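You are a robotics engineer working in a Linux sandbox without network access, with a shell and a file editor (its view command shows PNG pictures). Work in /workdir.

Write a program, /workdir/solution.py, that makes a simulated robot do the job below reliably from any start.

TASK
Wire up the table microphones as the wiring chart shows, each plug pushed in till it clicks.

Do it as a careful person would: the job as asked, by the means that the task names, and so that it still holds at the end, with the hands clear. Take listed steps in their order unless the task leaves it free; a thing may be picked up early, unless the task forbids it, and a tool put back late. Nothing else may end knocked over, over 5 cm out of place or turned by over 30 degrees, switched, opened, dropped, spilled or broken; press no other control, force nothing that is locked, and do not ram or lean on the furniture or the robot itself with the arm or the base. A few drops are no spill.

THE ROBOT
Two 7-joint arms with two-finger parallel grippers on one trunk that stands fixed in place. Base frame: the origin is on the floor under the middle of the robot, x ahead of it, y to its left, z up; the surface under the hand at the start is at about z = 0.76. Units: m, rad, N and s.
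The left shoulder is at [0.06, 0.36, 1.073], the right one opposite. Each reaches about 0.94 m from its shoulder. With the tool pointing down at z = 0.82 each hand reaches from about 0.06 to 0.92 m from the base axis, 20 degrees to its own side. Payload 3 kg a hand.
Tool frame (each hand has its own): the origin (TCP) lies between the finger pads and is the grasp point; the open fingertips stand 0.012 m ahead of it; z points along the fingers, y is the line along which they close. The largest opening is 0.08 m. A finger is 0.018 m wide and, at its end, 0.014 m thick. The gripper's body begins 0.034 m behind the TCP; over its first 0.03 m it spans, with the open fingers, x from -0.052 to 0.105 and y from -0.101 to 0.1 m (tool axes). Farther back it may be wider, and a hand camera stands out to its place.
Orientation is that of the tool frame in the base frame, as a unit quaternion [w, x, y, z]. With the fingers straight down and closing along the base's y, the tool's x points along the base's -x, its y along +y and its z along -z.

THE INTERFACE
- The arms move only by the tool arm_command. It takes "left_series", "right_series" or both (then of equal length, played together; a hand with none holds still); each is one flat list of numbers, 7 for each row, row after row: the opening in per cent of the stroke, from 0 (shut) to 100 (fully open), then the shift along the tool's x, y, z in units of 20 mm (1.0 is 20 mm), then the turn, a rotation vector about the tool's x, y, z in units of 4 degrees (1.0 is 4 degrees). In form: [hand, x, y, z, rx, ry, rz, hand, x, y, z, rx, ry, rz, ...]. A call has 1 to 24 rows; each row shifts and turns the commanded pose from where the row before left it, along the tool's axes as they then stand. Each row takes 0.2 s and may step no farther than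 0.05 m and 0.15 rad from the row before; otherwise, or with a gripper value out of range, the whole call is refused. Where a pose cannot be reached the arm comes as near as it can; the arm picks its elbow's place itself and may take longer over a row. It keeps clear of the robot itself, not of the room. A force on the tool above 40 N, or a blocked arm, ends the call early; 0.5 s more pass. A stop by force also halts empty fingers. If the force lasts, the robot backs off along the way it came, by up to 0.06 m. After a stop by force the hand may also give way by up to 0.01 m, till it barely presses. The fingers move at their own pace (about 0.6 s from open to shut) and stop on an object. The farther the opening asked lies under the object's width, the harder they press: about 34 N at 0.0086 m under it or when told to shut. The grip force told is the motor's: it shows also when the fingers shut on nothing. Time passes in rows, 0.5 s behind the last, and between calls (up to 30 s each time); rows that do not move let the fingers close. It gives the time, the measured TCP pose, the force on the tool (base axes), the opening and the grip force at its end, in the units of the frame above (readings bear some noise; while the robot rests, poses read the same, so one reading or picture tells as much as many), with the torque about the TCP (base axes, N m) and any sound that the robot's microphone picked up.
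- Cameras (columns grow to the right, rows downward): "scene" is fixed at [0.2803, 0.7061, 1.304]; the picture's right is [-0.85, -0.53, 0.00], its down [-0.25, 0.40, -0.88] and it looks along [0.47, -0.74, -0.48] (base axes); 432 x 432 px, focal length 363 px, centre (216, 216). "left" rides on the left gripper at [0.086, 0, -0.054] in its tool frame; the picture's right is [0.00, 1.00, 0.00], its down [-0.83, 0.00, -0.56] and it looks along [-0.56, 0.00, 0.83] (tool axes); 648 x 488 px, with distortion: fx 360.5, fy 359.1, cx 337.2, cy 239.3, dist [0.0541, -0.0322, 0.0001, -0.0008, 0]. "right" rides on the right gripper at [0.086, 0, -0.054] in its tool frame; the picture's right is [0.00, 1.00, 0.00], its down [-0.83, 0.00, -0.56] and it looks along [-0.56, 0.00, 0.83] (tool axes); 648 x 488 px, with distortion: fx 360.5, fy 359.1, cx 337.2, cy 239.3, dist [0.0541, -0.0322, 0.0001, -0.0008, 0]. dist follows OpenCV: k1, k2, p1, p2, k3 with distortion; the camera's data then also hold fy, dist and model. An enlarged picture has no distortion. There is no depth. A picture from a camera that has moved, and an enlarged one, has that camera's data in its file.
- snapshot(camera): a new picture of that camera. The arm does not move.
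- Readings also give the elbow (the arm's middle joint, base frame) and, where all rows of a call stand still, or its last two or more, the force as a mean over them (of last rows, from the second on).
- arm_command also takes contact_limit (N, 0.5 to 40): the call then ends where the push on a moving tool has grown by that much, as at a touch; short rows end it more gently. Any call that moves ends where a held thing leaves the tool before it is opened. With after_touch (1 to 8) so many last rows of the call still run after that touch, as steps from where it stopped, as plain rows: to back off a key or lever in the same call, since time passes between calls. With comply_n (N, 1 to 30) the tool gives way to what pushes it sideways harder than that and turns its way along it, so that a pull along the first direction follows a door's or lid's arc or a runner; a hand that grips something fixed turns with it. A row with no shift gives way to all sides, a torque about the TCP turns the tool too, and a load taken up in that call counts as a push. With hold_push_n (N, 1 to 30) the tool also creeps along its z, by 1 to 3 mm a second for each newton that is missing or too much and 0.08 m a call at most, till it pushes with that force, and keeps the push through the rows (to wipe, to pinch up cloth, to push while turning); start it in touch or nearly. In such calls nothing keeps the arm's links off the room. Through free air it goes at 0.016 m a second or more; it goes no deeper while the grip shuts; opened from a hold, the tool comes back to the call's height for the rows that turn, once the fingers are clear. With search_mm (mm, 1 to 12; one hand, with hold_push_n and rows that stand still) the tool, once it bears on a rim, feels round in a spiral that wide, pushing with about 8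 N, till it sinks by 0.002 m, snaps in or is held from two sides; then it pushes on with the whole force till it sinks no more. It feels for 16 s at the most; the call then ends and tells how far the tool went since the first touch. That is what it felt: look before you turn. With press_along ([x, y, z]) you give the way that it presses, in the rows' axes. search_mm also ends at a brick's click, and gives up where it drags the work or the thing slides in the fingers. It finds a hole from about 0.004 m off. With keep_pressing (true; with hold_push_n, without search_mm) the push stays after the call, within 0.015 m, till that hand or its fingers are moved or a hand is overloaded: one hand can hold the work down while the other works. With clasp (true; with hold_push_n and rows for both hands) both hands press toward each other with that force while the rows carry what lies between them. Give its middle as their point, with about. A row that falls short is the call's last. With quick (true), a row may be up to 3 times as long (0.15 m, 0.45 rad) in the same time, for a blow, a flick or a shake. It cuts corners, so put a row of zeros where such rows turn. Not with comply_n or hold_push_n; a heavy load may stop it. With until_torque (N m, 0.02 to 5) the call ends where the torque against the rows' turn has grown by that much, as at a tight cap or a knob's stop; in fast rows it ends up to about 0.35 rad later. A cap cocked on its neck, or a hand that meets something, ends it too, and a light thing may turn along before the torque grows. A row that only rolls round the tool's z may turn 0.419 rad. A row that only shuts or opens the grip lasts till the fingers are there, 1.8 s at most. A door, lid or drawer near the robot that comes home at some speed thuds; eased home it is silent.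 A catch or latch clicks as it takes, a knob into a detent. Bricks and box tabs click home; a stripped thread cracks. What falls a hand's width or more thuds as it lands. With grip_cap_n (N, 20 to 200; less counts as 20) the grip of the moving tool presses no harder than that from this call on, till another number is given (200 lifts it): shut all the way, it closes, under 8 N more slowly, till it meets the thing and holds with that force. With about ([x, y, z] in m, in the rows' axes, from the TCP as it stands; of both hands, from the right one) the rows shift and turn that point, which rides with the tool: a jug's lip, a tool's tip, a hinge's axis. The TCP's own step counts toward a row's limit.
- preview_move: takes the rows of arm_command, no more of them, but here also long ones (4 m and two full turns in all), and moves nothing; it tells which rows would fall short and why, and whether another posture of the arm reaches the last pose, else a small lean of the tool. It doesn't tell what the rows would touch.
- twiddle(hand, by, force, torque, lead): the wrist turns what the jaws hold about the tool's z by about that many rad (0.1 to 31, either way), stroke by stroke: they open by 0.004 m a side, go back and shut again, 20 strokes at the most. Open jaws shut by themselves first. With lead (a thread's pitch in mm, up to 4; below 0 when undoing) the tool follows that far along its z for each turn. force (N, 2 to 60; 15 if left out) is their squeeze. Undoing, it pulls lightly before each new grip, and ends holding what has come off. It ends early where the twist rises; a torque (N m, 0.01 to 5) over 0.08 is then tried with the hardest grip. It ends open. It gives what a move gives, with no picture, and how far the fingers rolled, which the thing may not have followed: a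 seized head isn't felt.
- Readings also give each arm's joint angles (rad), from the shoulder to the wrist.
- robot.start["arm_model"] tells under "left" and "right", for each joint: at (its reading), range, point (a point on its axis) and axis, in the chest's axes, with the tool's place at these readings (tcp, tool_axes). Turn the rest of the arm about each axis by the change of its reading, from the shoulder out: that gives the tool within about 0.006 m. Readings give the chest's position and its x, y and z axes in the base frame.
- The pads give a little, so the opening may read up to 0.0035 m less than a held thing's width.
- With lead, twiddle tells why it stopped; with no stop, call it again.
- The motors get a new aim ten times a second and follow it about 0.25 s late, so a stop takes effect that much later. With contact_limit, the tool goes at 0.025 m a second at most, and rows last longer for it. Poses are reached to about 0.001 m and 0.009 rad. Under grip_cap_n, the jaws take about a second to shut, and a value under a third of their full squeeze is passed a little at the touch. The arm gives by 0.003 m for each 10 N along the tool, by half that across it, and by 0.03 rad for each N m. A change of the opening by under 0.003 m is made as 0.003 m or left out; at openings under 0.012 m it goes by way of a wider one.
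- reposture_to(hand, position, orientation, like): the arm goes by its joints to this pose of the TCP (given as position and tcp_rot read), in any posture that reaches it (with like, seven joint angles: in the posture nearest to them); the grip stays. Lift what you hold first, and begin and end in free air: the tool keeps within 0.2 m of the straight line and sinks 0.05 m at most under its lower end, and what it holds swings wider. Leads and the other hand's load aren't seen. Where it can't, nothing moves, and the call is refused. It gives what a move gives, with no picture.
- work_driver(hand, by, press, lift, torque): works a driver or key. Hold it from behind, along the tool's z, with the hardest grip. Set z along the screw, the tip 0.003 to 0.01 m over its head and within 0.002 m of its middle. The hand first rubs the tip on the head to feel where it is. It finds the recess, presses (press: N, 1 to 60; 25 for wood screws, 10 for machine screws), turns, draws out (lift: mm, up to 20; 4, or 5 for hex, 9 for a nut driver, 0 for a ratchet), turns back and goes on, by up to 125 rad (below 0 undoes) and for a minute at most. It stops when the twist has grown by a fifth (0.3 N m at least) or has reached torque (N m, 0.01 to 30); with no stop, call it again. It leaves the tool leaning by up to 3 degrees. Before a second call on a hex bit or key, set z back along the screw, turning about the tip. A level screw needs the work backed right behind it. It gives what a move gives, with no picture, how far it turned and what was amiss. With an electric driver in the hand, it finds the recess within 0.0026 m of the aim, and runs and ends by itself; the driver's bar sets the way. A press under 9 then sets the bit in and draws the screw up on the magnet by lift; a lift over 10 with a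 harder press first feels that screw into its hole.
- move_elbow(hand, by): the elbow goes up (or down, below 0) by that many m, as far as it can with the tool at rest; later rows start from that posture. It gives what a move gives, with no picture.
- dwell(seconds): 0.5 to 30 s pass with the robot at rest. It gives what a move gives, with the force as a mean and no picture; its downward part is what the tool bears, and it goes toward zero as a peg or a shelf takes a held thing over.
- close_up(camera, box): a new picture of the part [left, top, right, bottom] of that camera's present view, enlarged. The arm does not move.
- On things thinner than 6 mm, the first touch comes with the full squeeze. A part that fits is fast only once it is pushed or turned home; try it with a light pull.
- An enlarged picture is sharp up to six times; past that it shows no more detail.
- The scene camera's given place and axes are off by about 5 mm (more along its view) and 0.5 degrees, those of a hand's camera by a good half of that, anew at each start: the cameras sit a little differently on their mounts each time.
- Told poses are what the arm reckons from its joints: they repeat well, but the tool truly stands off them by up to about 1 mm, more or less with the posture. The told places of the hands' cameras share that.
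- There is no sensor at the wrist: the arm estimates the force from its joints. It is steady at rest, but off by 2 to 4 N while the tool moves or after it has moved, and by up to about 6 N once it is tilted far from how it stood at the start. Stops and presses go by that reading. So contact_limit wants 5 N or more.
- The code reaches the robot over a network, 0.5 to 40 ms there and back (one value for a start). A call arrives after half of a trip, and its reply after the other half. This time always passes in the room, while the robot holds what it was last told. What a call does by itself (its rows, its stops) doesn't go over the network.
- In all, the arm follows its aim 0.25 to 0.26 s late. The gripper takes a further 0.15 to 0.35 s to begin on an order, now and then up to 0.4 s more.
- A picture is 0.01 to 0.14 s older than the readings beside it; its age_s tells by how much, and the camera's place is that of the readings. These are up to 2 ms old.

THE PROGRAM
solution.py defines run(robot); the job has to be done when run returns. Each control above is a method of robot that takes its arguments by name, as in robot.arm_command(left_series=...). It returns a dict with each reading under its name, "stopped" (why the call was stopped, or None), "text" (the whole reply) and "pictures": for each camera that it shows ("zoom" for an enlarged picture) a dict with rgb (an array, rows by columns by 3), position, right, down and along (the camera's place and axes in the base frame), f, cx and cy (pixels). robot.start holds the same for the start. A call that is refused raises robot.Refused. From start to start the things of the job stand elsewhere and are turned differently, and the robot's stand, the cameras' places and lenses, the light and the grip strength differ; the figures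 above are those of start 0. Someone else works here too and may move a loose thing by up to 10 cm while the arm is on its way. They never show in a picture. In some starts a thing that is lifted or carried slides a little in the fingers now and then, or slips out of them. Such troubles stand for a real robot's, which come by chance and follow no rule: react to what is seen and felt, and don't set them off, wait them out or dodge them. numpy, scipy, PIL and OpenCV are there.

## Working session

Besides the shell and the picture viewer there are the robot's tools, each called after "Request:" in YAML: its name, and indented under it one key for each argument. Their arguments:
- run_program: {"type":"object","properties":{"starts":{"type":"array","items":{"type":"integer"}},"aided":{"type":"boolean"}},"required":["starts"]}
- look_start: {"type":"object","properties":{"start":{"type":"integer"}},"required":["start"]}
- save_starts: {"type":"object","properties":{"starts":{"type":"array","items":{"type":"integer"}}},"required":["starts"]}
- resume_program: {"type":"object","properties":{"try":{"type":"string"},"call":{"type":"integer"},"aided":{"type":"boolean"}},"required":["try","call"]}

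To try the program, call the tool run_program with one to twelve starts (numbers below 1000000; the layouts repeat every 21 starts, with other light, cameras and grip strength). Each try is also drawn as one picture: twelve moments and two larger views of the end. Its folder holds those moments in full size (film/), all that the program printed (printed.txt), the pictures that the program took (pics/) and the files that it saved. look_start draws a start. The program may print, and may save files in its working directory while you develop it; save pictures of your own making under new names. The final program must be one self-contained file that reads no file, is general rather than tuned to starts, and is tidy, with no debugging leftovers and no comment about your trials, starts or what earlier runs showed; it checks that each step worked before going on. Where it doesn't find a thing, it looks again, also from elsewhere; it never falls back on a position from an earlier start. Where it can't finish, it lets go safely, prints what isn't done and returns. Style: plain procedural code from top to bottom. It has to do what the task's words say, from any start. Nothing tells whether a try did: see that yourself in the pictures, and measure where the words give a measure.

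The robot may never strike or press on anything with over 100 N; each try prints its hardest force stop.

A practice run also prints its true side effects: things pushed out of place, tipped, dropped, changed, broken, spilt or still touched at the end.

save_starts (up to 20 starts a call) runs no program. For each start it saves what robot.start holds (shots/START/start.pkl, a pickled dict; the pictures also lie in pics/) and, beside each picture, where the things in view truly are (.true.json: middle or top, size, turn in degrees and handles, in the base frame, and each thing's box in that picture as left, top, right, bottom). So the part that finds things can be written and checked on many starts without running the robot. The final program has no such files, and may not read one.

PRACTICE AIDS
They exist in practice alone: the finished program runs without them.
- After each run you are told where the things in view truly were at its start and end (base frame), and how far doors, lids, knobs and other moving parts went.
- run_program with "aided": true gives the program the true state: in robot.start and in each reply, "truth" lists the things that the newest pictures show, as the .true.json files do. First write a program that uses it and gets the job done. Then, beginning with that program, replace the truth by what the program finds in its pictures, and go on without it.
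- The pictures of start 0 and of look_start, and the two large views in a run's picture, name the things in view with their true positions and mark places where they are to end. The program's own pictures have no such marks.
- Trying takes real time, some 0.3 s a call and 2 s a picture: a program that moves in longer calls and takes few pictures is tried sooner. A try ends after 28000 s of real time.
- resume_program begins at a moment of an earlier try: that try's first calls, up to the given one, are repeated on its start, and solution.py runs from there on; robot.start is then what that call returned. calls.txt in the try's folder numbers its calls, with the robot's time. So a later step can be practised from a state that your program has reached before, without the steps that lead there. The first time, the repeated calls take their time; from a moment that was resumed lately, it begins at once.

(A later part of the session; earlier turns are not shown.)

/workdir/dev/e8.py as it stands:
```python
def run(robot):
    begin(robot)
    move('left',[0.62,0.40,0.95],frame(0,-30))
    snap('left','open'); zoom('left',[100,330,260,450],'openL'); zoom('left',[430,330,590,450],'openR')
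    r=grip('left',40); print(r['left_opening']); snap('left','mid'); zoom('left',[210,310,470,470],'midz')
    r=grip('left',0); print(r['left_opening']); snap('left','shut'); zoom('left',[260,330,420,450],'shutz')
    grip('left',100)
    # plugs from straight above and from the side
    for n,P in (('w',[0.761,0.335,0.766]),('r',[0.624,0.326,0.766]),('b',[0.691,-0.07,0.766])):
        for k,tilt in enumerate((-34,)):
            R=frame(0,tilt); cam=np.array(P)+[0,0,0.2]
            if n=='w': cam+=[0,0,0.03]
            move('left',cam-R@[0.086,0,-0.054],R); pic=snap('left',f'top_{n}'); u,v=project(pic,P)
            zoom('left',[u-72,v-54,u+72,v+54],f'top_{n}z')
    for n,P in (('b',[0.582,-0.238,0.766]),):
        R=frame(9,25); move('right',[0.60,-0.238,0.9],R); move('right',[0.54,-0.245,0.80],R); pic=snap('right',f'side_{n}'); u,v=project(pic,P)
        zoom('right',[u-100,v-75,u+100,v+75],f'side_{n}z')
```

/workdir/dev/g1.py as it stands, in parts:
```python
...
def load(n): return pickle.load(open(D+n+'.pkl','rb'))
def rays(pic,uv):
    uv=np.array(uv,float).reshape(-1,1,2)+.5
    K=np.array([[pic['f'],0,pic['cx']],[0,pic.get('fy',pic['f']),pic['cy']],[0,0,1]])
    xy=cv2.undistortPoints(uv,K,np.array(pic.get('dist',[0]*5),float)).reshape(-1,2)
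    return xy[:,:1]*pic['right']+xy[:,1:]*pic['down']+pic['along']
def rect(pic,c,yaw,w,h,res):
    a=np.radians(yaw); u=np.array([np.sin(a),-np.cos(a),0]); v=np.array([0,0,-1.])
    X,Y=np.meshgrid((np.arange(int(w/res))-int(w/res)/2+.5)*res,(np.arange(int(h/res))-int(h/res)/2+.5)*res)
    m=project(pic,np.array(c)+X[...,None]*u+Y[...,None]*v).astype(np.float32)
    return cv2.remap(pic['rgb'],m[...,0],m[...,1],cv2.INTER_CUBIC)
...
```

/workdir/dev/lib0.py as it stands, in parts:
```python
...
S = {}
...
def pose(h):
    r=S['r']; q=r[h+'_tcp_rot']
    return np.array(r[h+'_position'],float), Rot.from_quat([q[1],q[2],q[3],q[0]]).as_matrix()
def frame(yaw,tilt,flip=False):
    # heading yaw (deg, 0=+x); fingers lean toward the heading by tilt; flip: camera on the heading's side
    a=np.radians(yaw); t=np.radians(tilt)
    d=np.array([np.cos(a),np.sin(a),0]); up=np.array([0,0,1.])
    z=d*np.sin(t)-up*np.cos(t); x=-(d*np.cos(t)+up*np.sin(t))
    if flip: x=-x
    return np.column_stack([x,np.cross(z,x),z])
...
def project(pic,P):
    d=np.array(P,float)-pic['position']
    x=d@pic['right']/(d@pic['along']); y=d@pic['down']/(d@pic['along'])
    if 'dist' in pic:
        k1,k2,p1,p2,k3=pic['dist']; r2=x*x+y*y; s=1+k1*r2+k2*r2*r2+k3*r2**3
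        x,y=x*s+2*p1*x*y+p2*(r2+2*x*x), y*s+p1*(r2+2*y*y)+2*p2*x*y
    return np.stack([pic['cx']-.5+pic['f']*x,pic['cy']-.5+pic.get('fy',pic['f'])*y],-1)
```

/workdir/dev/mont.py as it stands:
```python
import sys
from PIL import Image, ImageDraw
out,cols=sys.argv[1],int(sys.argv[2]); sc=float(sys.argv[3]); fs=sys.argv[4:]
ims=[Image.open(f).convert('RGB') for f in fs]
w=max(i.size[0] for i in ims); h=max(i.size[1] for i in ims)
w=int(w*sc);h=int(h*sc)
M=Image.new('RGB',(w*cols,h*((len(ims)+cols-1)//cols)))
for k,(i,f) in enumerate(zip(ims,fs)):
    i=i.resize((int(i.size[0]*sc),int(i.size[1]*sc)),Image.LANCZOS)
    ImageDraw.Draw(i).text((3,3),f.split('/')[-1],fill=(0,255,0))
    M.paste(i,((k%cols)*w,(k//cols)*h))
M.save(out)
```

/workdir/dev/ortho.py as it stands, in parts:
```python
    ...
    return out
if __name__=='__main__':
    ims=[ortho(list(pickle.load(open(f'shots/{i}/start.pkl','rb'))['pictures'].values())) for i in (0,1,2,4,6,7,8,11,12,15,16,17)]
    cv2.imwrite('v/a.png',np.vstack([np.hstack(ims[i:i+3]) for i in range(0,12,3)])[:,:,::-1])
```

View /workdir/v/a.png

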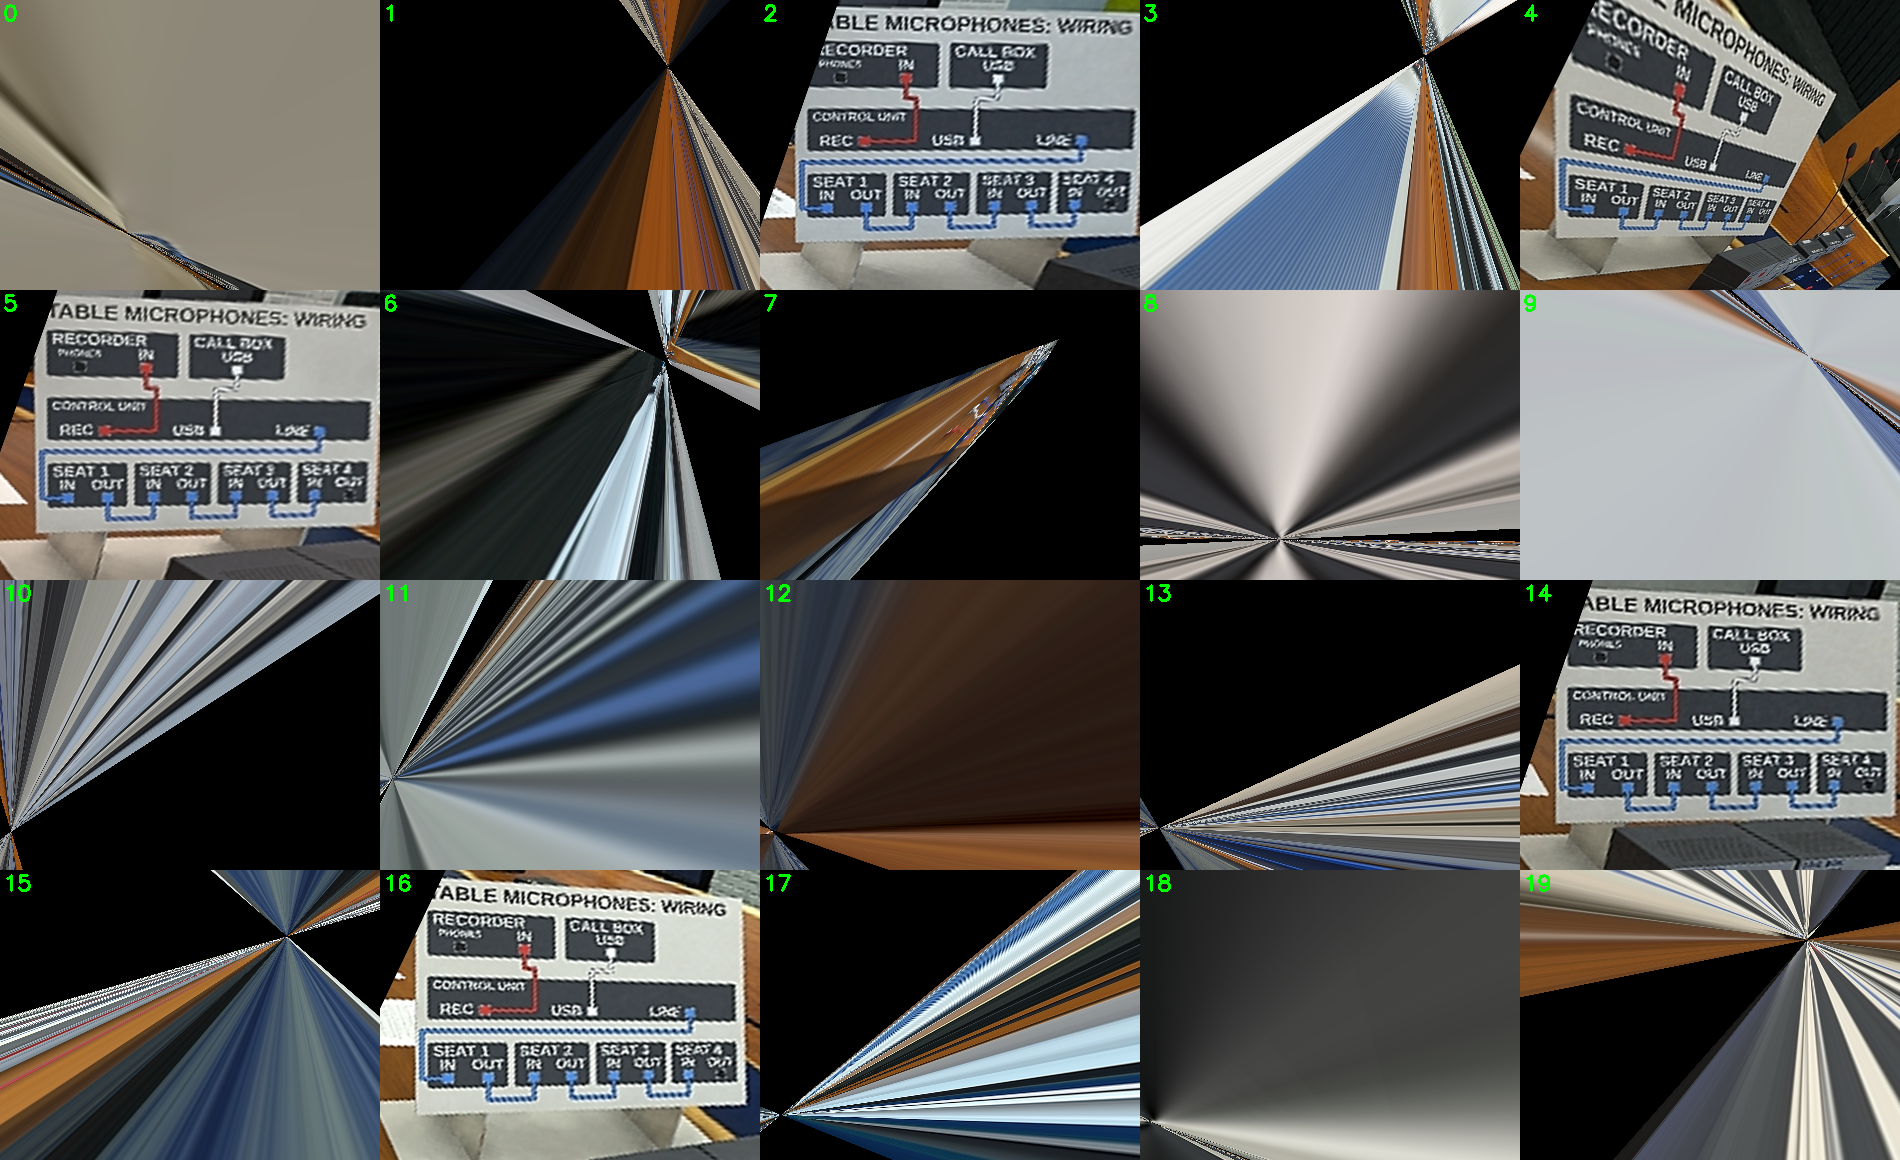

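Request:
run_program:
  starts: [0]
  aided: true

```text
start 0: the program crashed; ended at 12 s after 20 calls; force stops 0; side effects: none; picture: runs/011_start0/film.png
truly, at the start (base frame, m): red audio lead middle [0.609, 0.162, 0.763]; red audio plug middle [0.624, 0.326, 0.766], turned -5.0 degrees; red audio plug middle [0.594, -0.002, 0.766], turned 175.0 degrees; white usb lead middle [0.705, 0.183, 0.763]; white usb plug middle [0.761, 0.335, 0.766], turned -20.0 degrees; white usb plug middle [0.648, 0.031, 0.766], turned 160.0 degrees; blue network lead middle [0.733, 0.087, 0.763]; blue network plug middle [0.767, 0.246, 0.766], turned -4.0 degrees; blue network plug middle [0.691, -0.07, 0.766], turned 170.0 degrees; blue network lead middle [0.701, -0.482, 0.763]; blue network plug middle [0.725, -0.319, 0.766], turned -9.0 degrees; blue network plug middle [0.677, -0.645, 0.766], turned 171.0 degrees; blue network lead middle [0.609, -0.4, 0.763]; blue network plug middle [0.582, -0.238, 0.766], turned 9.0 degrees; blue network plug middle [0.635, -0.563, 0.766], turned -171.0 degrees; blue network lead middle [0.671, -0.33, 0.763]
truly, at the end (base frame, m): red audio lead middle [0.609, 0.162, 0.763]; red audio plug middle [0.624, 0.326, 0.766], turned -5.0 degrees; red audio plug middle [0.594, -0.002, 0.766], turned 175.0 degrees; white usb lead middle [0.705, 0.183, 0.763]; white usb plug middle [0.761, 0.335, 0.766], turned -20.0 degrees; white usb plug middle [0.648, 0.031, 0.766], turned 160.0 degrees; blue network lead middle [0.733, 0.087, 0.763]; blue network plug middle [0.767, 0.246, 0.766], turned -4.0 degrees; blue network plug middle [0.691, -0.07, 0.766], turned 170.0 degrees; blue network lead middle [0.701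, -0.482, 0.763]; blue network plug middle [0.725, -0.319, 0.766], turned -9.0 degrees; blue network plug middle [0.677, -0.645, 0.766], turned 171.0 degrees; blue network lead middle [0.609, -0.4, 0.763]; blue network plug middle [0.582, -0.238, 0.766], turned 9.0 degrees; blue network plug middle [0.635, -0.563, 0.766], turned -171.0 degrees; blue network lead middle [0.671, -0.33, 0.763]
move left [0.62 0.4  0.95] err [-0.9  1.1  0.1] [-0.08  0.02  0.14] F [0.2, 0.6, -1.6] q [0.045, 0.492, -0.127, 1.66, 0.021, 1.517, -0.089] t 2.4
0.0319
0.0
move left [0.8021 0.335  0.9031] err [-62.7  22.4  16.9] [-0.11 -1.59  0.03] F [-0.4, 0.4, -1.1] q [0.024, 1.21, -0.079, 0.487, 0.068, 2.011, -0.012] t 8.0
move left [0.6651 0.326  0.8731] err [-1.1 -0.3 -0.6] [-0.19  0.08  0.18] F [-0.1, 1.8, -2.0] q [0.129, 0.792, -0.113, 1.367, 0.098, 1.581, -0.003] t 9.6
move left [ 0.7321 -0.07    0.8731] err [-33.3 186.5  -1.4] [ 0.08  0.08 -0.14] F [0.8, 0.9, -1.7] q [0.307, 1.286, -0.003, 0.478, 0.182, 1.948, 0.319] t 11.9
Traceback (most recent call last):
  File "solution.py", line 73, in run
    zoom('left',[u-72,v-54,u+72,v+54],f'top_{n}z')
    ~~~~^^^^^^^^^^^^^^^^^^^^^^^^^^^^^^^^^^^^^^^^^^
  File "solution.py", line 50, in zoom
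    p=note(S['robot'].close_up(camera=cam,box=[int(b) for b in box]))['pictures']['zoom']
           ~~~~~~~~~~~~~~~~~~~^^^^^^^^^^^^^^^^^^^^^^^^^^^^^^^^^^^^^^
Refused: -81 is not a number from 0 to 648
```

```bash
cd /workdir/runs/011_start0; python3 ../../dev/mont.py ../../v/b.png 3 0.9 open.png openL.png openR.png midz.png shutz.png top_wz.png top_rz.png top_bz.png side_bz.png
```

```text
Traceback (most recent call last):
  File "/workdir/runs/011_start0/../../dev/mont.py", line 4, in <module>
    ims=[Image.open(f).convert('RGB') for f in fs]
         ~~~~~~~~~~^^^
FileNotFoundError: [Errno 2] No such file or directory: 'top_bz.png'
```

View /workdir/v/b.png

```text
The path /workdir/v/b.png does not exist. Please provide a valid path.
```

```bash
cd /workdir; ls runs/011_start0; cd runs/011_start0; python3 ../../dev/mont.py ../../v/b.png 3 0.85 openL.png openR.png midz.png shutz.png top_wz.png top_rz.png; cd /workdir; cat > dev/charts.py <<'E'
import cv2,numpy as np
c={0:(60,155),1:(255,160),2:(70,200),3:(70,185),4:(50,190),5:(80,185),6:(70,175),7:(85,200),8:(325,115),9:(65,165),10:(300,135),11:(275,170),12:(55,200),13:(305,135),14:(70,185),15:(70,195),16:(70,180),17:(45,185),18:(65,185),19:(70,185)}
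out=[]
for i in range(20):
    im=cv2.imread(f'shots/{i}/pics/000_scene.png'); x,y=c[i]; h=80
    x=max(x,h)
    w=cv2.resize(im[y-h:y+h,x-h:x+h],(360,360),interpolation=cv2.INTER_CUBIC); cv2.putText(w,str(i),(3,20),0,.7,(0,255,0),2); out.append(w)
cv2.imwrite('v/a.png',np.vstack([np.hstack(out[i:i+5]) for i in range(0,20,5)]))
E
python3 dev/charts.py
```

```text
calls.txt
film
film.png
mid.pkl
mid.png
midz.pkl
midz.png
open.pkl
open.png
openL.pkl
openL.png
openR.pkl
openR.png
pics
printed.txt
shut.pkl
shut.png
shutz.pkl
shutz.png
solution.py
top_b.pkl
top_b.png
top_r.pkl
top_r.png
top_rz.pkl
top_rz.png
top_w.pkl
top_w.png
top_wz.pkl
top_wz.png
```

View /workdir/v/b.png

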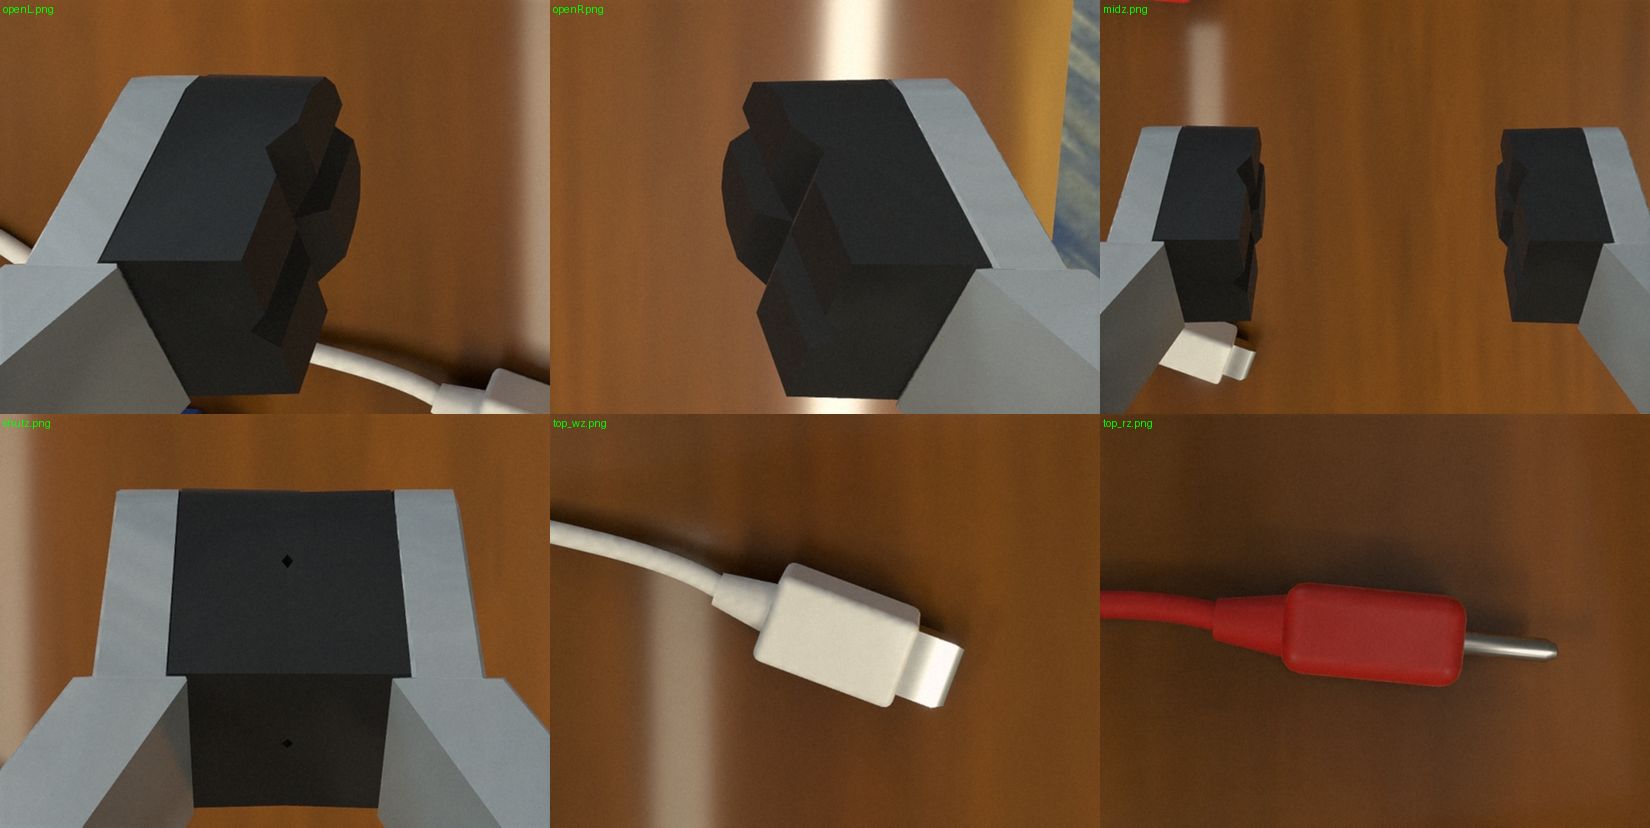

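View /workdir/v/a.png

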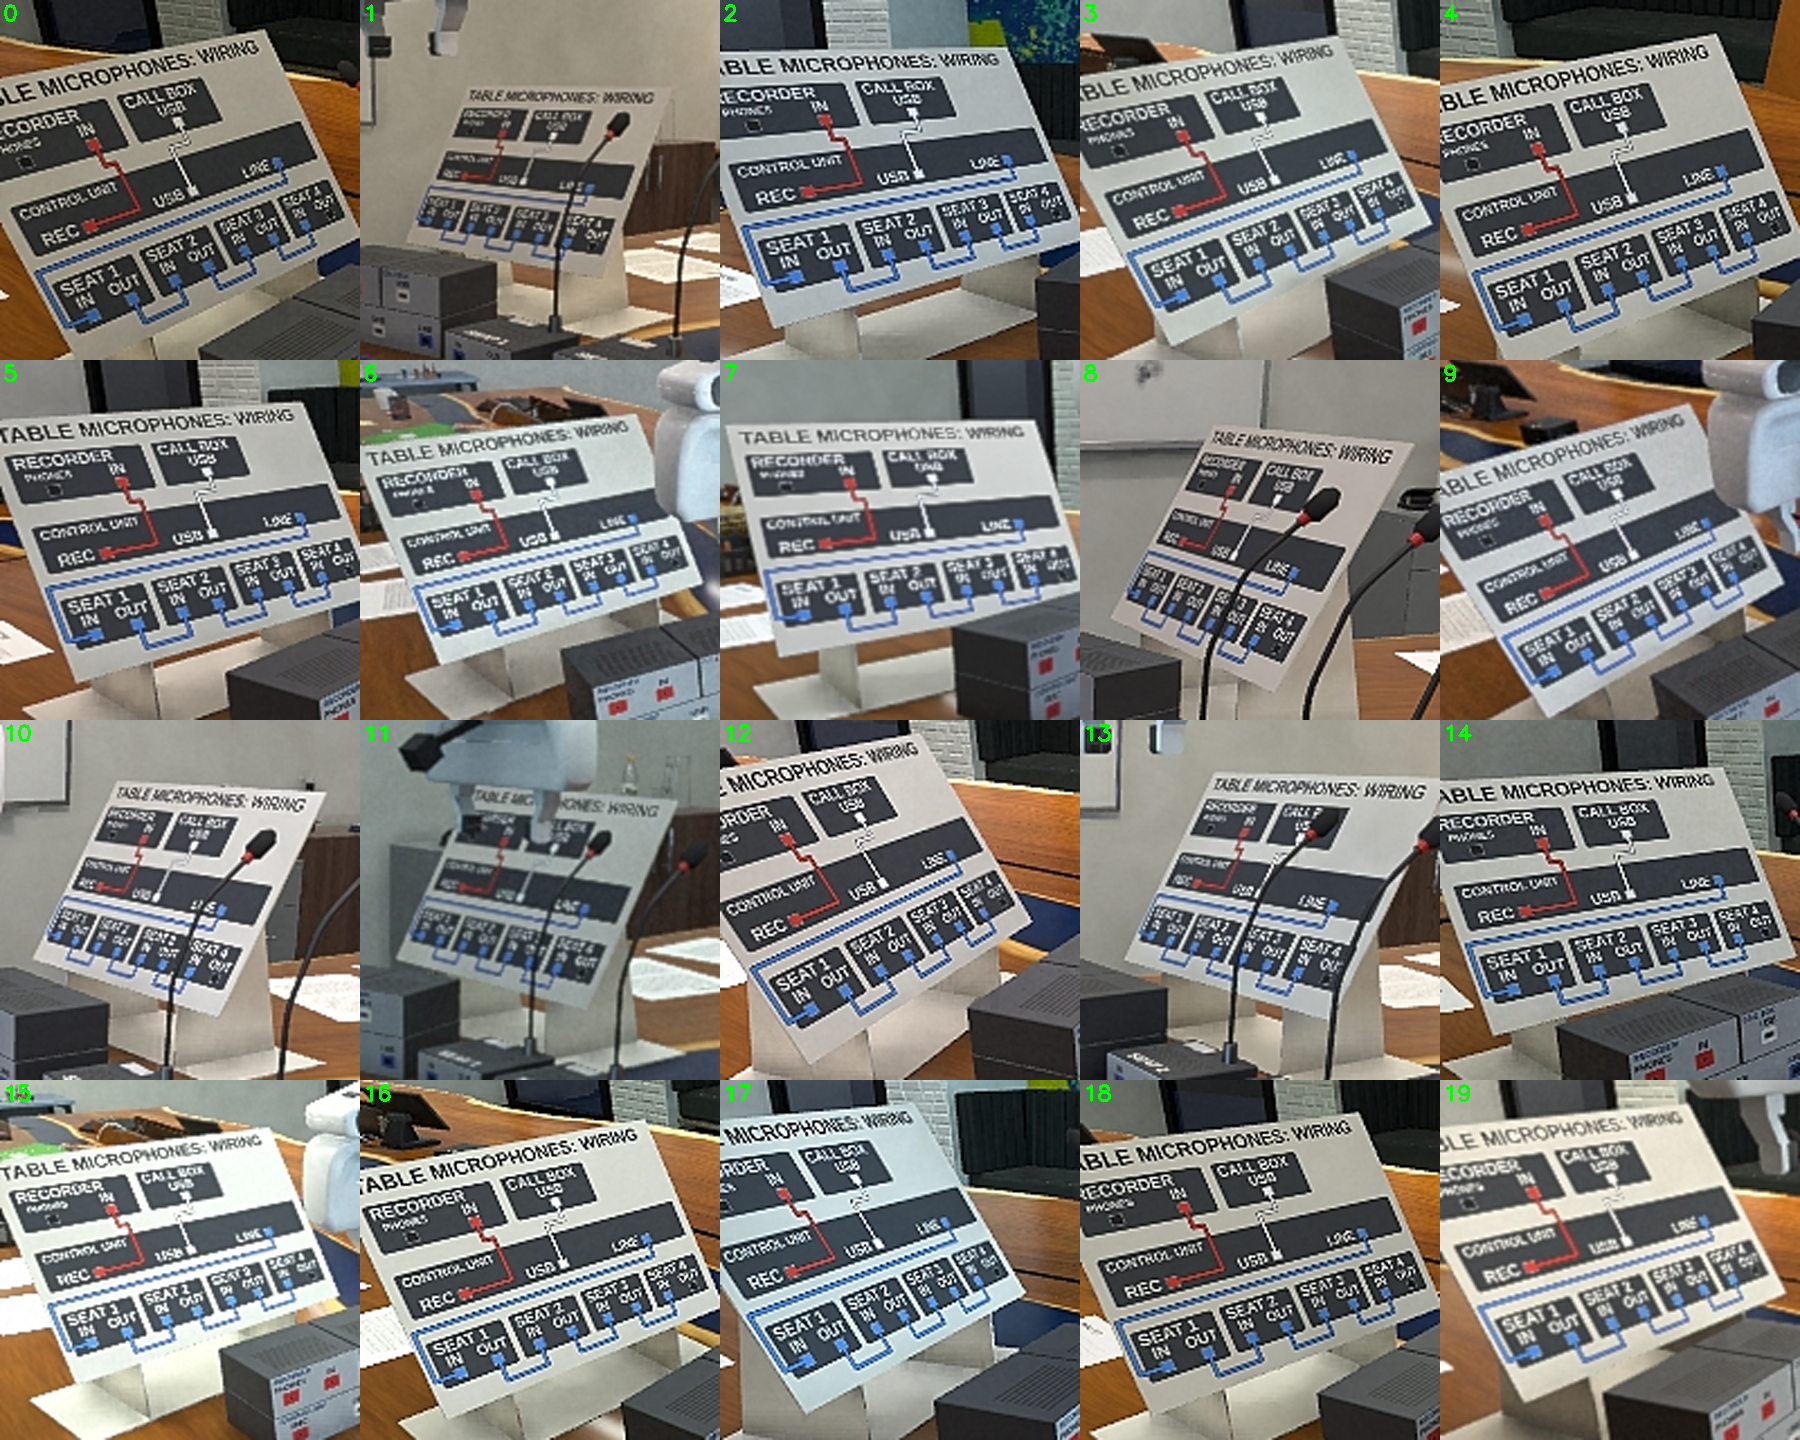

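```bash
cd /workdir
cat > dev/f1.py <<'E'
import sys; sys.path.insert(0,'dev')
from lib0 import *
from g1 import rays
D='runs/011_start0/'
L=lambda n:pickle.load(open(D+n+'.pkl','rb'))
s=0.85
def ray(n,uv,off): 
    p=L(n); d=rays(p,(np.array(uv,float)-off)/s)[0]; return np.array([d@p['right'],d@p['down'],d@p['along']])
# pad/finger boundary, bottom corner & top corner: left and right finger, open
for name,a,b,sl,sr in (('corner at pad base',(98,262),(993,267),(166,675),(411,677)),('tip end of boundary',(199,76),(888,79),(179,490),(394,490)),('far top corner',(191,397),(899,400),(194,807),(378,808))):
    ra,rb=ray('openL',a,(0,0)),ray('openR',b,(550,0)); rc,rd=ray('shutz',sl,(0,414)),ray('shutz',sr,(0,414))
    dep=0.08/((rb[0]-ra[0])-(rd[0]-rc[0]))
    c=(rc+rd)/2*dep
    M=np.array([[0,1,0],[-0.827,0,-0.562],[-0.562,0,0.827]])
    print(name,dep,'half',(rd[0]-rc[0])*dep/2,'tool',np.array([0.0864,0,-0.0542])+M.T@c)
for n,off,pts in (('top_rz',(1100,414),{'tip':(1557,652),'front':(1465,641),'rear':(1283,625),'boot':(1214,619),'w1':(1380,588),'w2':(1372,680),'c1':(1150,590),'c2':(1150,617),'p1':(1500,635),'p2':(1498,657)}),):
    p=L(n); P={}
    for k,uv in pts.items():
        d=rays(p,(np.array(uv,float)-off)/s)[0]; P[k]=p['position']+d*((0.7665 if k[0] in 'tbp' else 0.763 if k[0]=='c' else 0.771)-p['position'][2])/d[2]
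    for a,b in (('tip','front'),('front','rear'),('rear','boot'),('w1','w2'),('c1','c2'),('p1','p2')): print(n,a,b,np.linalg.norm((P[a]-P[b])[:2]).round(4))
for n,off,pts in (('top_wz',(550,414),{'tip':(950,677),'front':(903,662),'rear':(768,615),'boot':(716,590)}),):
    p=L(n); P={}
    for k,uv in pts.items():
        d=rays(p,(np.array(uv,float)-off)/s)[0]; P[k]=p['position']+d*((0.768 if k[0] in 'tbp' else 0.772)-p['position'][2])/d[2]
    for a,b in (('tip','front'),('front','rear'),('rear','boot')): print(n,a,b,np.linalg.norm((P[a]-P[b])[:2]).round(4))
D='runs/004_start0/'; s=0.99
p=L('plug_b'); P={}
for k,(uv,z) in {'t1':((1400,697),.771),'t2':((1419,764),.771),'f':((1495,750),.772),'r':((1706,778),.772),'b':((1800,755),.7665)}.items():
    d=rays(p,(np.array(uv,float)-(1283,483))/s)[0]; P[k]=p['position']+d*(z-p['position'][2])/d[2]
P['t']=(P['t1']+P['t2'])/2
for a,b in (('t1','t2'),('t','f'),('f','r'),('r','b')): print('blue',a,b,np.linalg.norm((P[a]-P[b])[:2]).round(4))
# seat height: rectify
from g1 import rect
D='runs/005_start0/'
cv2.imwrite('v/a.png',np.hstack([rect(L('R0'),[0.7965,-0.227,0.79],0,0.15,0.08,0.00025),rect(L('R4'),[0.787,-0.387,0.79],0,0.15,0.08,0.00025)])[:,:,::-1])
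E
python3 dev/f1.py
```

```text
corner at pad base 0.08187976232883207 half 0.008033500708523333 tool [ 0.00930997  0.00152893 -0.00760653]
tip end of boundary 0.09555019977539991 half 0.008226823532671441 tool [0.00821041 0.00163091 0.00817184]
far top corner 0.09119702291295989 half 0.006719866480908526 tool [-0.00740523  0.00152045 -0.00770227]
top_rz tip front 0.0137
top_rz front rear 0.0258
top_rz rear boot 0.0103
top_rz w1 w2 0.0131
top_rz c1 c2 0.004
top_rz p1 p2 0.0032
top_wz tip front 0.0091
top_wz front rear 0.025
top_wz rear boot 0.0103
blue t1 t2 0.0119
blue t f 0.0107
blue f r 0.0258
blue r b 0.0101
```

View /workdir/v/a.png

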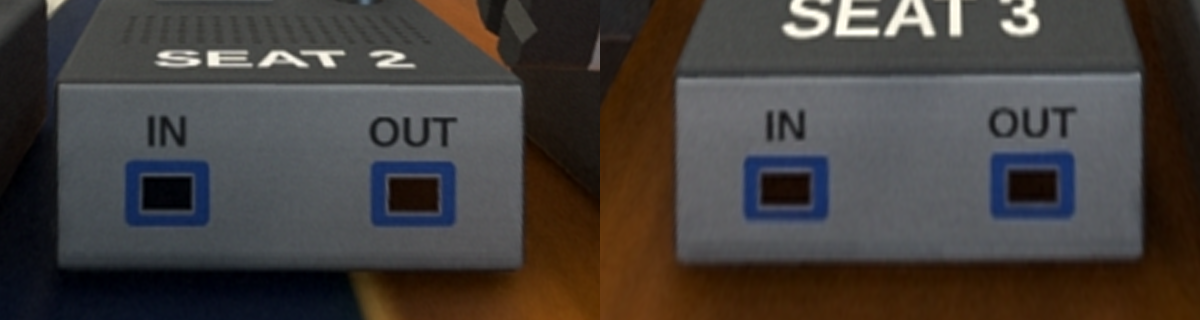

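```bash
cd /workdir
cat > dev/f2.py <<'E'
import sys; sys.path.insert(0,'dev')
from lib0 import *
from scipy.optimize import least_squares
from scipy import ndimage as ni
def sample(img,uv):
    uv=np.asarray(uv,np.float32); s=uv.shape[:-1]
    f=uv.reshape(-1,2); n=len(f); pad=(-n)%256
    f=np.vstack([f,np.zeros((pad,2),np.float32)]).reshape(-1,256,2)
    o=cv2.remap(img,f[...,0],f[...,1],cv2.INTER_LINEAR,borderMode=cv2.BORDER_REPLICATE)
    return o.reshape((-1,)+img.shape[2:])[:n].reshape(s+img.shape[2:])
def edges(w,m):
    h=w/2; out=[]
    for s in (-1,1):
        out+=[[(m[0],s*(h+.0081),m[3]+.002),(m[0]-0.001,s*(h+.0082),m[1]-.002)],
              [(m[0]-0.001,s*(h+.002),m[1]),(m[0]-0.001,s*(h+.007),m[1])],
              [(m[2],s*(h+.001),m[3]),(m[2],s*(h+.005),m[3])]]
    return np.array(out)
def calib(pic,p,R,w,m,show=None):
    E=edges(w,m); t=np.linspace(0,1,8)[None,:,None]
    pts=p+(E[:,:1]*(1-t)+E[:,1:]*t)@R.T
    img=cv2.GaussianBlur(pic['rgb'].astype(np.float32),(0,0),1.0)
    A=np.array([pic['right'],pic['down'],pic['along']])
    uv=project(pic,pts); d=uv[:,-1]-uv[:,0]; nrm=np.stack([-d[:,1],d[:,0]],1)/np.linalg.norm(d,axis=1)[:,None]
    inside=project(pic,p+np.array([[0,s*(w/2+.004),0.002] for s in (-1,1) for _ in range(3)])@R.T)
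    nrm*=np.sign(((uv.mean(1)-inside)*nrm).sum(1))[:,None]
    g=np.arange(-0.009,0.0091,0.00075); G=np.stack(np.meshgrid(g,g,g),-1).reshape(-1,3)
    U=project(pic,pts[None]-(G@A)[:,None,None])
    L=np.log(img+8)
    o,i=sample(L,U+2.5*nrm[None,:,None]),sample(L,U-2.5*nrm[None,:,None])
    c=np.minimum(np.linalg.norm(o-i,axis=-1),1.0); c[:,[0,3]]=np.clip((o-i)[:,[0,3]].mean(-1),0,1)*2
    sc=c.mean((1,2))-0.002*((G/0.003)**2).sum(1); x=G[sc.argmax()]
    for reach in (4,2.5):
        uv=project(pic,pts-x@A); off=np.arange(-reach-1,reach+1.01,.25)
        prof=sample(img,uv[:,None]+off[None,:,None,None]*nrm[:,None,None]).mean(2)
        gr=np.linalg.norm(prof[:,8:]-prof[:,:-8],axis=-1); wv=np.maximum(gr-0.7*gr.max(1,keepdims=True),0)
        at=uv.mean(1)+nrm*((wv*off[4:-4]).sum(1)/wv.sum(1))[:,None]
        wt=np.minimum(gr.max(1)/15,1)
        s=least_squares(lambda x:((project(pic,pts-x@A).mean(1)-at)*nrm).sum(1)*wt,x,x_scale=1e-3,loss='soft_l1',f_scale=0.7); x=s.x
    return x,s.fun,sc.max(),project(pic,pts-x@A)
if __name__=='__main__':
    m=[0.0093,0.0082,-0.0074,-0.0077]
    X=[];F=[];ims=[]
    for i in range(20):
        st=pickle.load(open(f'shots/{i}/start.pkl','rb')); S['r']=st
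        for h in ('left','right'):
            p,R=pose(h); pic=st['pictures'][h]
            x,f,sc,uv=calib(pic,p,R,st[h+'_opening'],m)
            A=np.array([pic['right'],pic['down'],pic['along']])
            X.append(R.T@(x@A)); F.append(f)
            print(i,h[0],(X[-1]*1000).round(1),f.round(1),round(sc,2),(R.T@(pic['position']-p)*1000).round(1),pic['f'])
    print(np.mean(X,0)*1000,np.std(X,0)*1000,np.median(F,0))
E
python3 dev/f2.py
```

```text
0 l [-0.2 -0.9  0.1] [-0.1 -0.2  0.7 -0.1  1.2 -0.2] 1.24 [ 86.4  -0.7 -54.2] 360.5
0 r [-0.1  2.2 -7.9] [ 0.   0.3  1.4  0.  -0.8 -2.1] 1.15 [ 87.3   0.  -53.8] 360.5
1 l [-1.9 -0.2 -0.1] [-0.1  0.8 -0.3 -0.1 -0.   1.3] 1.11 [ 87.   -0.6 -53.9] 360.5
1 r [-1.1 -0.3 -2.7] [-0.2  0.7  1.2 -0.2  0.8  0.1] 1.16 [ 86.7   1.5 -54. ] 360.5
2 l [-2.4  0.4 -2.1] [-0.   0.9  0.  -0.  -0.5  0.1] 1.09 [ 86.6  -0.6 -54.3] 360.5
2 r [-0.6 -1.9 -2.3] [-0.2  0.8  0.2 -0.2  0.6  0.7] 0.96 [ 86.7   1.7 -53.7] 360.5
3 l [ 0.   2.3 -5.4] [-0.   1.4 -0.7 -0.  -0.7  1.1] 0.97 [ 86.1  -0.8 -54.3] 360.5
3 r [-2.6  1.2 -2.4] [-0.1  0.6 -0.1 -0.1  0.2  1.3] 1.01 [ 87.4   0.1 -54.3] 360.5
4 l [-1.3 -2.1  2.4] [-0.1  0.4 -0.2 -0.1  0.3  1.1] 1.07 [ 85.5  -0.6 -54.3] 360.5
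4 r [-2.6  3.2 -0.8] [ 0.   1.1  0.5  0.  -2.4 -0.6] 1.07 [ 87.6  -0.8 -53.9] 360.5
5 l [-6.7 -1.3  5.9] [-0.2  0.7  0.6 -0.2  1.1  0.4] 1.01 [ 86.   -0.7 -54.4] 360.5
5 r [-3.2  0.4 -1.8] [-0.1  0.9 -0.1 -0.1  0.1  0.8] 1.09 [ 88.1  -0.6 -54. ] 360.5
6 l [-4.8 -2.3 -3.6] [-0.1  0.6 -0.1 -0.1  0.1  0.8] 1.08 [ 87.2  -0.9 -53.4] 360.5
6 r [-4.   1.1  0.9] [-0.1  1.2 -0.4 -0.1 -0.3  1.4] 1.02 [ 87.9   1.  -53.8] 360.5
7 l [-0.9 -1.   1.1] [-0.2  0.7  0.3 -0.2  0.4  0.4] 1.1 [ 86.1  -0.3 -53.9] 360.5
7 r [-3.8 -3.5 -3.6] [-0.  -0.3 -0.9 -0.   0.3  0.9] 1.1 [ 87.3  -0.1 -53.9] 360.5
8 l [-1.7 -4.4 -1.3] [-0.2  0.5 -0.  -0.1  0.3  0.8] 1.16 [ 86.4   1.2 -54.2] 360.5
8 r [ 0.2 -1.  -0.8] [ 0.   0.5  0.7  0.  -1.7 -1.7] 1.12 [ 84.5   0.2 -53.9] 360.5
9 l [-3.2  3.1  2.5] [-0.2  0.9  0.2 -0.2  0.4  0.7] 1.04 [ 85.9  -0.1 -53.9] 360.5
9 r [-0.6  4.2 -0.1] [-0.2  0.8  0.2 -0.2  0.7  0.8] 0.98 [ 86.8  -1.2 -54.2] 360.5
10 l [ 1.1  0.5 -3. ] [-0.1 -0.4  0.3 -0.1  1.2 -0.1] 1.15 [ 86.6  -0.5 -54.4] 360.5
10 r [-2.1  2.   0.2] [-0.1  1.1 -0.1 -0.1  0.1  0.9] 1.22 [ 87.2   0.8 -53.8] 360.5
11 l [0.2 0.4 4.2] [-0.  -0.6  1.2 -0.   1.4 -0.6] 1.01 [ 85.6   0.  -54.4] 360.5
11 r [-3.7  4.5  0.3] [-0.2  0.3  0.8 -0.2  1.   0.1] 1.24 [ 86.5  -1.1 -54. ] 360.5
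12 l [-2.3 -0.8  3. ] [-0.1  0.7 -0.6 -0.  -0.3  1.3] 1.16 [ 86.8   0.3 -54.1] 360.5
12 r [ 0.2 -2.3 -0.3] [-0.2  0.7  0.4 -0.2  0.4  0.3] 1.2 [ 84.9   0.9 -53.7] 360.5
13 l [-5.6  3.6 -1.4] [-0.2  0.9 -0.1 -0.2  0.2  1.2] 1.22 [ 86.6   0.  -54.1] 360.5
13 r [-1.9 -1.   0.7] [-0.1  1.5 -0.6 -0.1 -0.4  1.6] 1.11 [ 85.7   1.  -54. ] 360.5
14 l [-2.9  0.1  2.2] [-0.1 -0.5  1.6 -0.1  1.6 -0.6] 1.09 [ 86.5   0.3 -54.1] 360.5
14 r [-0.4  1.3  0.1] [ 0.   0.9  0.7  0.  -2.  -1. ] 1.18 [ 85.3   0.3 -54.1] 360.5
15 l [-1.7 -0.9  2.8] [-0.  -0.6  1.2 -0.   0.9 -0.8] 0.99 [ 85.9   0.6 -54.2] 360.5
15 r [-2.4  1.3  3.2] [-0.1  0.9  0.1 -0.1  0.1  0.5] 1.16 [ 85.1  -1.5 -53.9] 360.5
16 l [-0.2 -2.7 -3.9] [-0.   0.6 -1.3 -0.  -0.5  1.9] 1.11 [ 86.6   0.9 -54.5] 360.5
16 r [-2.6 -1.4  1.9] [-0.1  1.1 -0.3 -0.1 -0.1  0.7] 1.14 [ 85.1   0.1 -54. ] 360.5
17 l [-3.1 -1.8  0.2] [ 0.  -2.4 -0.1  0.   1.2  0. ] 0.93 [ 86.9   0.  -54.2] 360.5
17 r [ 0.9 -0.5 -2.1] [-0.1  1.4 -0.5 -0.1 -0.4  1.1] 1.07 [ 85.5   1.4 -53.7] 360.5
18 l [-2.3  0.2  2.6] [-0.1 -0.   0.6 -0.1  1.  -0. ] 1.15 [ 85.6   0.2 -54.1] 360.5
18 r [-0.6  1.2  0.3] [-0.1 -0.   0.8 -0.1  1.1 -0.1] 1.21 [ 86.   -1.5 -53.9] 360.5
19 l [-0.3  1.  -1.5] [-0.  -0.1  1.2 -0.   0.3 -0.7] 0.91 [ 85.4   0.3 -54. ] 360.5
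19 r [-5.5 -1.  -4.6] [-0.1  1.6 -0.3 -0.1 -0.2  1. ] 1.01 [ 87.6  -1.4 -52.7] 360.5
[-1.91832338  0.0800445  -0.42087926] [1.82423682 2.03062662 2.74966139] [-0.08849873  0.66122614  0.11573636 -0.08938202  0.22228031  0.59374169]
```

```bash
cd /workdir; cat > dev/f3.py <<'E'
import sys,re; sys.path.insert(0,'dev')
from f2 import *
D='runs/005_start0/'
lines=[l for l in open(D+'printed.txt') if l.startswith('move')]
spec=[('L0',0,30),('L1',25,25),('L2',-25,25),('L3',0,15),('L4',0,0),None,('R0',0,25),('R1',25,25),('R2',-25,25),('R3',0,15),('R4',0,0)]
for l,s in zip(lines,spec):
    if not s: continue
    a=[np.array(x.split(),float) for x in re.findall(r'\[([^\]]*)\]',l)[:3]]
    p=a[0]+a[1]/1000; R=Rot.from_rotvec(np.radians(a[2])).as_matrix()@frame(s[1],s[2])
    pic=pickle.load(open(D+s[0]+'.pkl','rb')); A=np.array([pic['right'],pic['down'],pic['along']])
    x,f,sc,uv=calib(pic,p,R,0.08,[0.0093,0.0082,-0.0074,-0.0077])
    print(s,(R.T@(pic['position']-p)*1000).round(1),(A@R).round(3)[[0,2]].ravel(),'cal',(R.T@(x@A)*1000).round(1),'true mount',(R.T@(pic['position']+x@A-p)*1000).round(1),f.round(1))
E
python3 dev/f3.py
```

```text
('L0', 0, 30) [ 86.3  -0.6 -54.3] [-0.001  1.    -0.001 -0.562  0.     0.827] cal [-0.2 -0.8  0.3] true mount [ 86.1  -1.4 -54. ] [-0.  -0.5  0.5 -0.   1.4 -0.5]
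('L1', 25, 25) [ 86.4  -0.3 -54.3] [ 0.     1.     0.001 -0.561 -0.001  0.828] cal [-0.3 -1.1  0.2] true mount [ 86.1  -1.4 -54.1] [-0.1 -0.1  0.6 -0.1  1.4 -0. ]
('L2', -25, 25) [ 86.3  -0.3 -53.8] [ 0.001  1.    -0.002 -0.563  0.002  0.826] cal [-0.  -1.3 -0.1] true mount [ 86.2  -1.6 -53.9] [-0.1 -0.4  1.1 -0.1  1.5 -0.5]
('L3', 0, 15) [ 86.4  -0.2 -54.2] [-0.001  1.    -0.    -0.562 -0.     0.827] cal [-0.2 -1.2  0.2] true mount [ 86.2  -1.4 -54. ] [-0.  -0.5  0.7 -0.   1.3 -0.4]
('L4', 0, 0) [ 86.1  -0.4 -54.3] [-0.001  1.    -0.    -0.562  0.     0.827] cal [-0.1 -1.   0.9] true mount [ 86.   -1.4 -53.4] [ 0.2 -1.7 -0.1  0.2 -0.3 -1.4]
('R0', 0, 25) [ 87.2   0.2 -54.4] [-0.     1.    -0.    -0.561  0.     0.828] cal [ 0.1  2.  -7.7] true mount [ 87.3   2.2 -62. ] [-0.2  0.4  0.3 -0.2  1.3  0.2]
('R1', 25, 25) [ 87.    0.9 -54.1] [-0.001  1.     0.    -0.561 -0.     0.828] cal [ 0.3  1.3 -7.7] true mount [ 87.3   2.2 -61.9] [-0.  -0.1 -0.  -0.   0.4  0.4]
('R2', -25, 25) [ 87.1  -0.5 -54.1] [ 0.001  1.    -0.001 -0.562  0.001  0.827] cal [ 0.2  2.5 -7.4] true mount [ 87.3   2.1 -61.5] [ 0.  -0.1  1.6  0.   0.1 -2.1]
('R3', 0, 15) [ 87.1   0.1 -53.9] [ 0.001  1.    -0.    -0.563  0.001  0.827] cal [ 0.3  2.  -8.1] true mount [ 87.4   2.1 -62. ] [-0.2  0.5  0.4 -0.2  0.8  0.4]
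('R4', 0, 0) [ 86.7   0.  -53.7] [ 0.001  1.     0.    -0.562  0.     0.827] cal [ 0.5  2.1 -8.3] true mount [ 87.2   2.1 -62.1] [ 0.1 -2.3 -0.2  0.1  0.3 -0.2]
```

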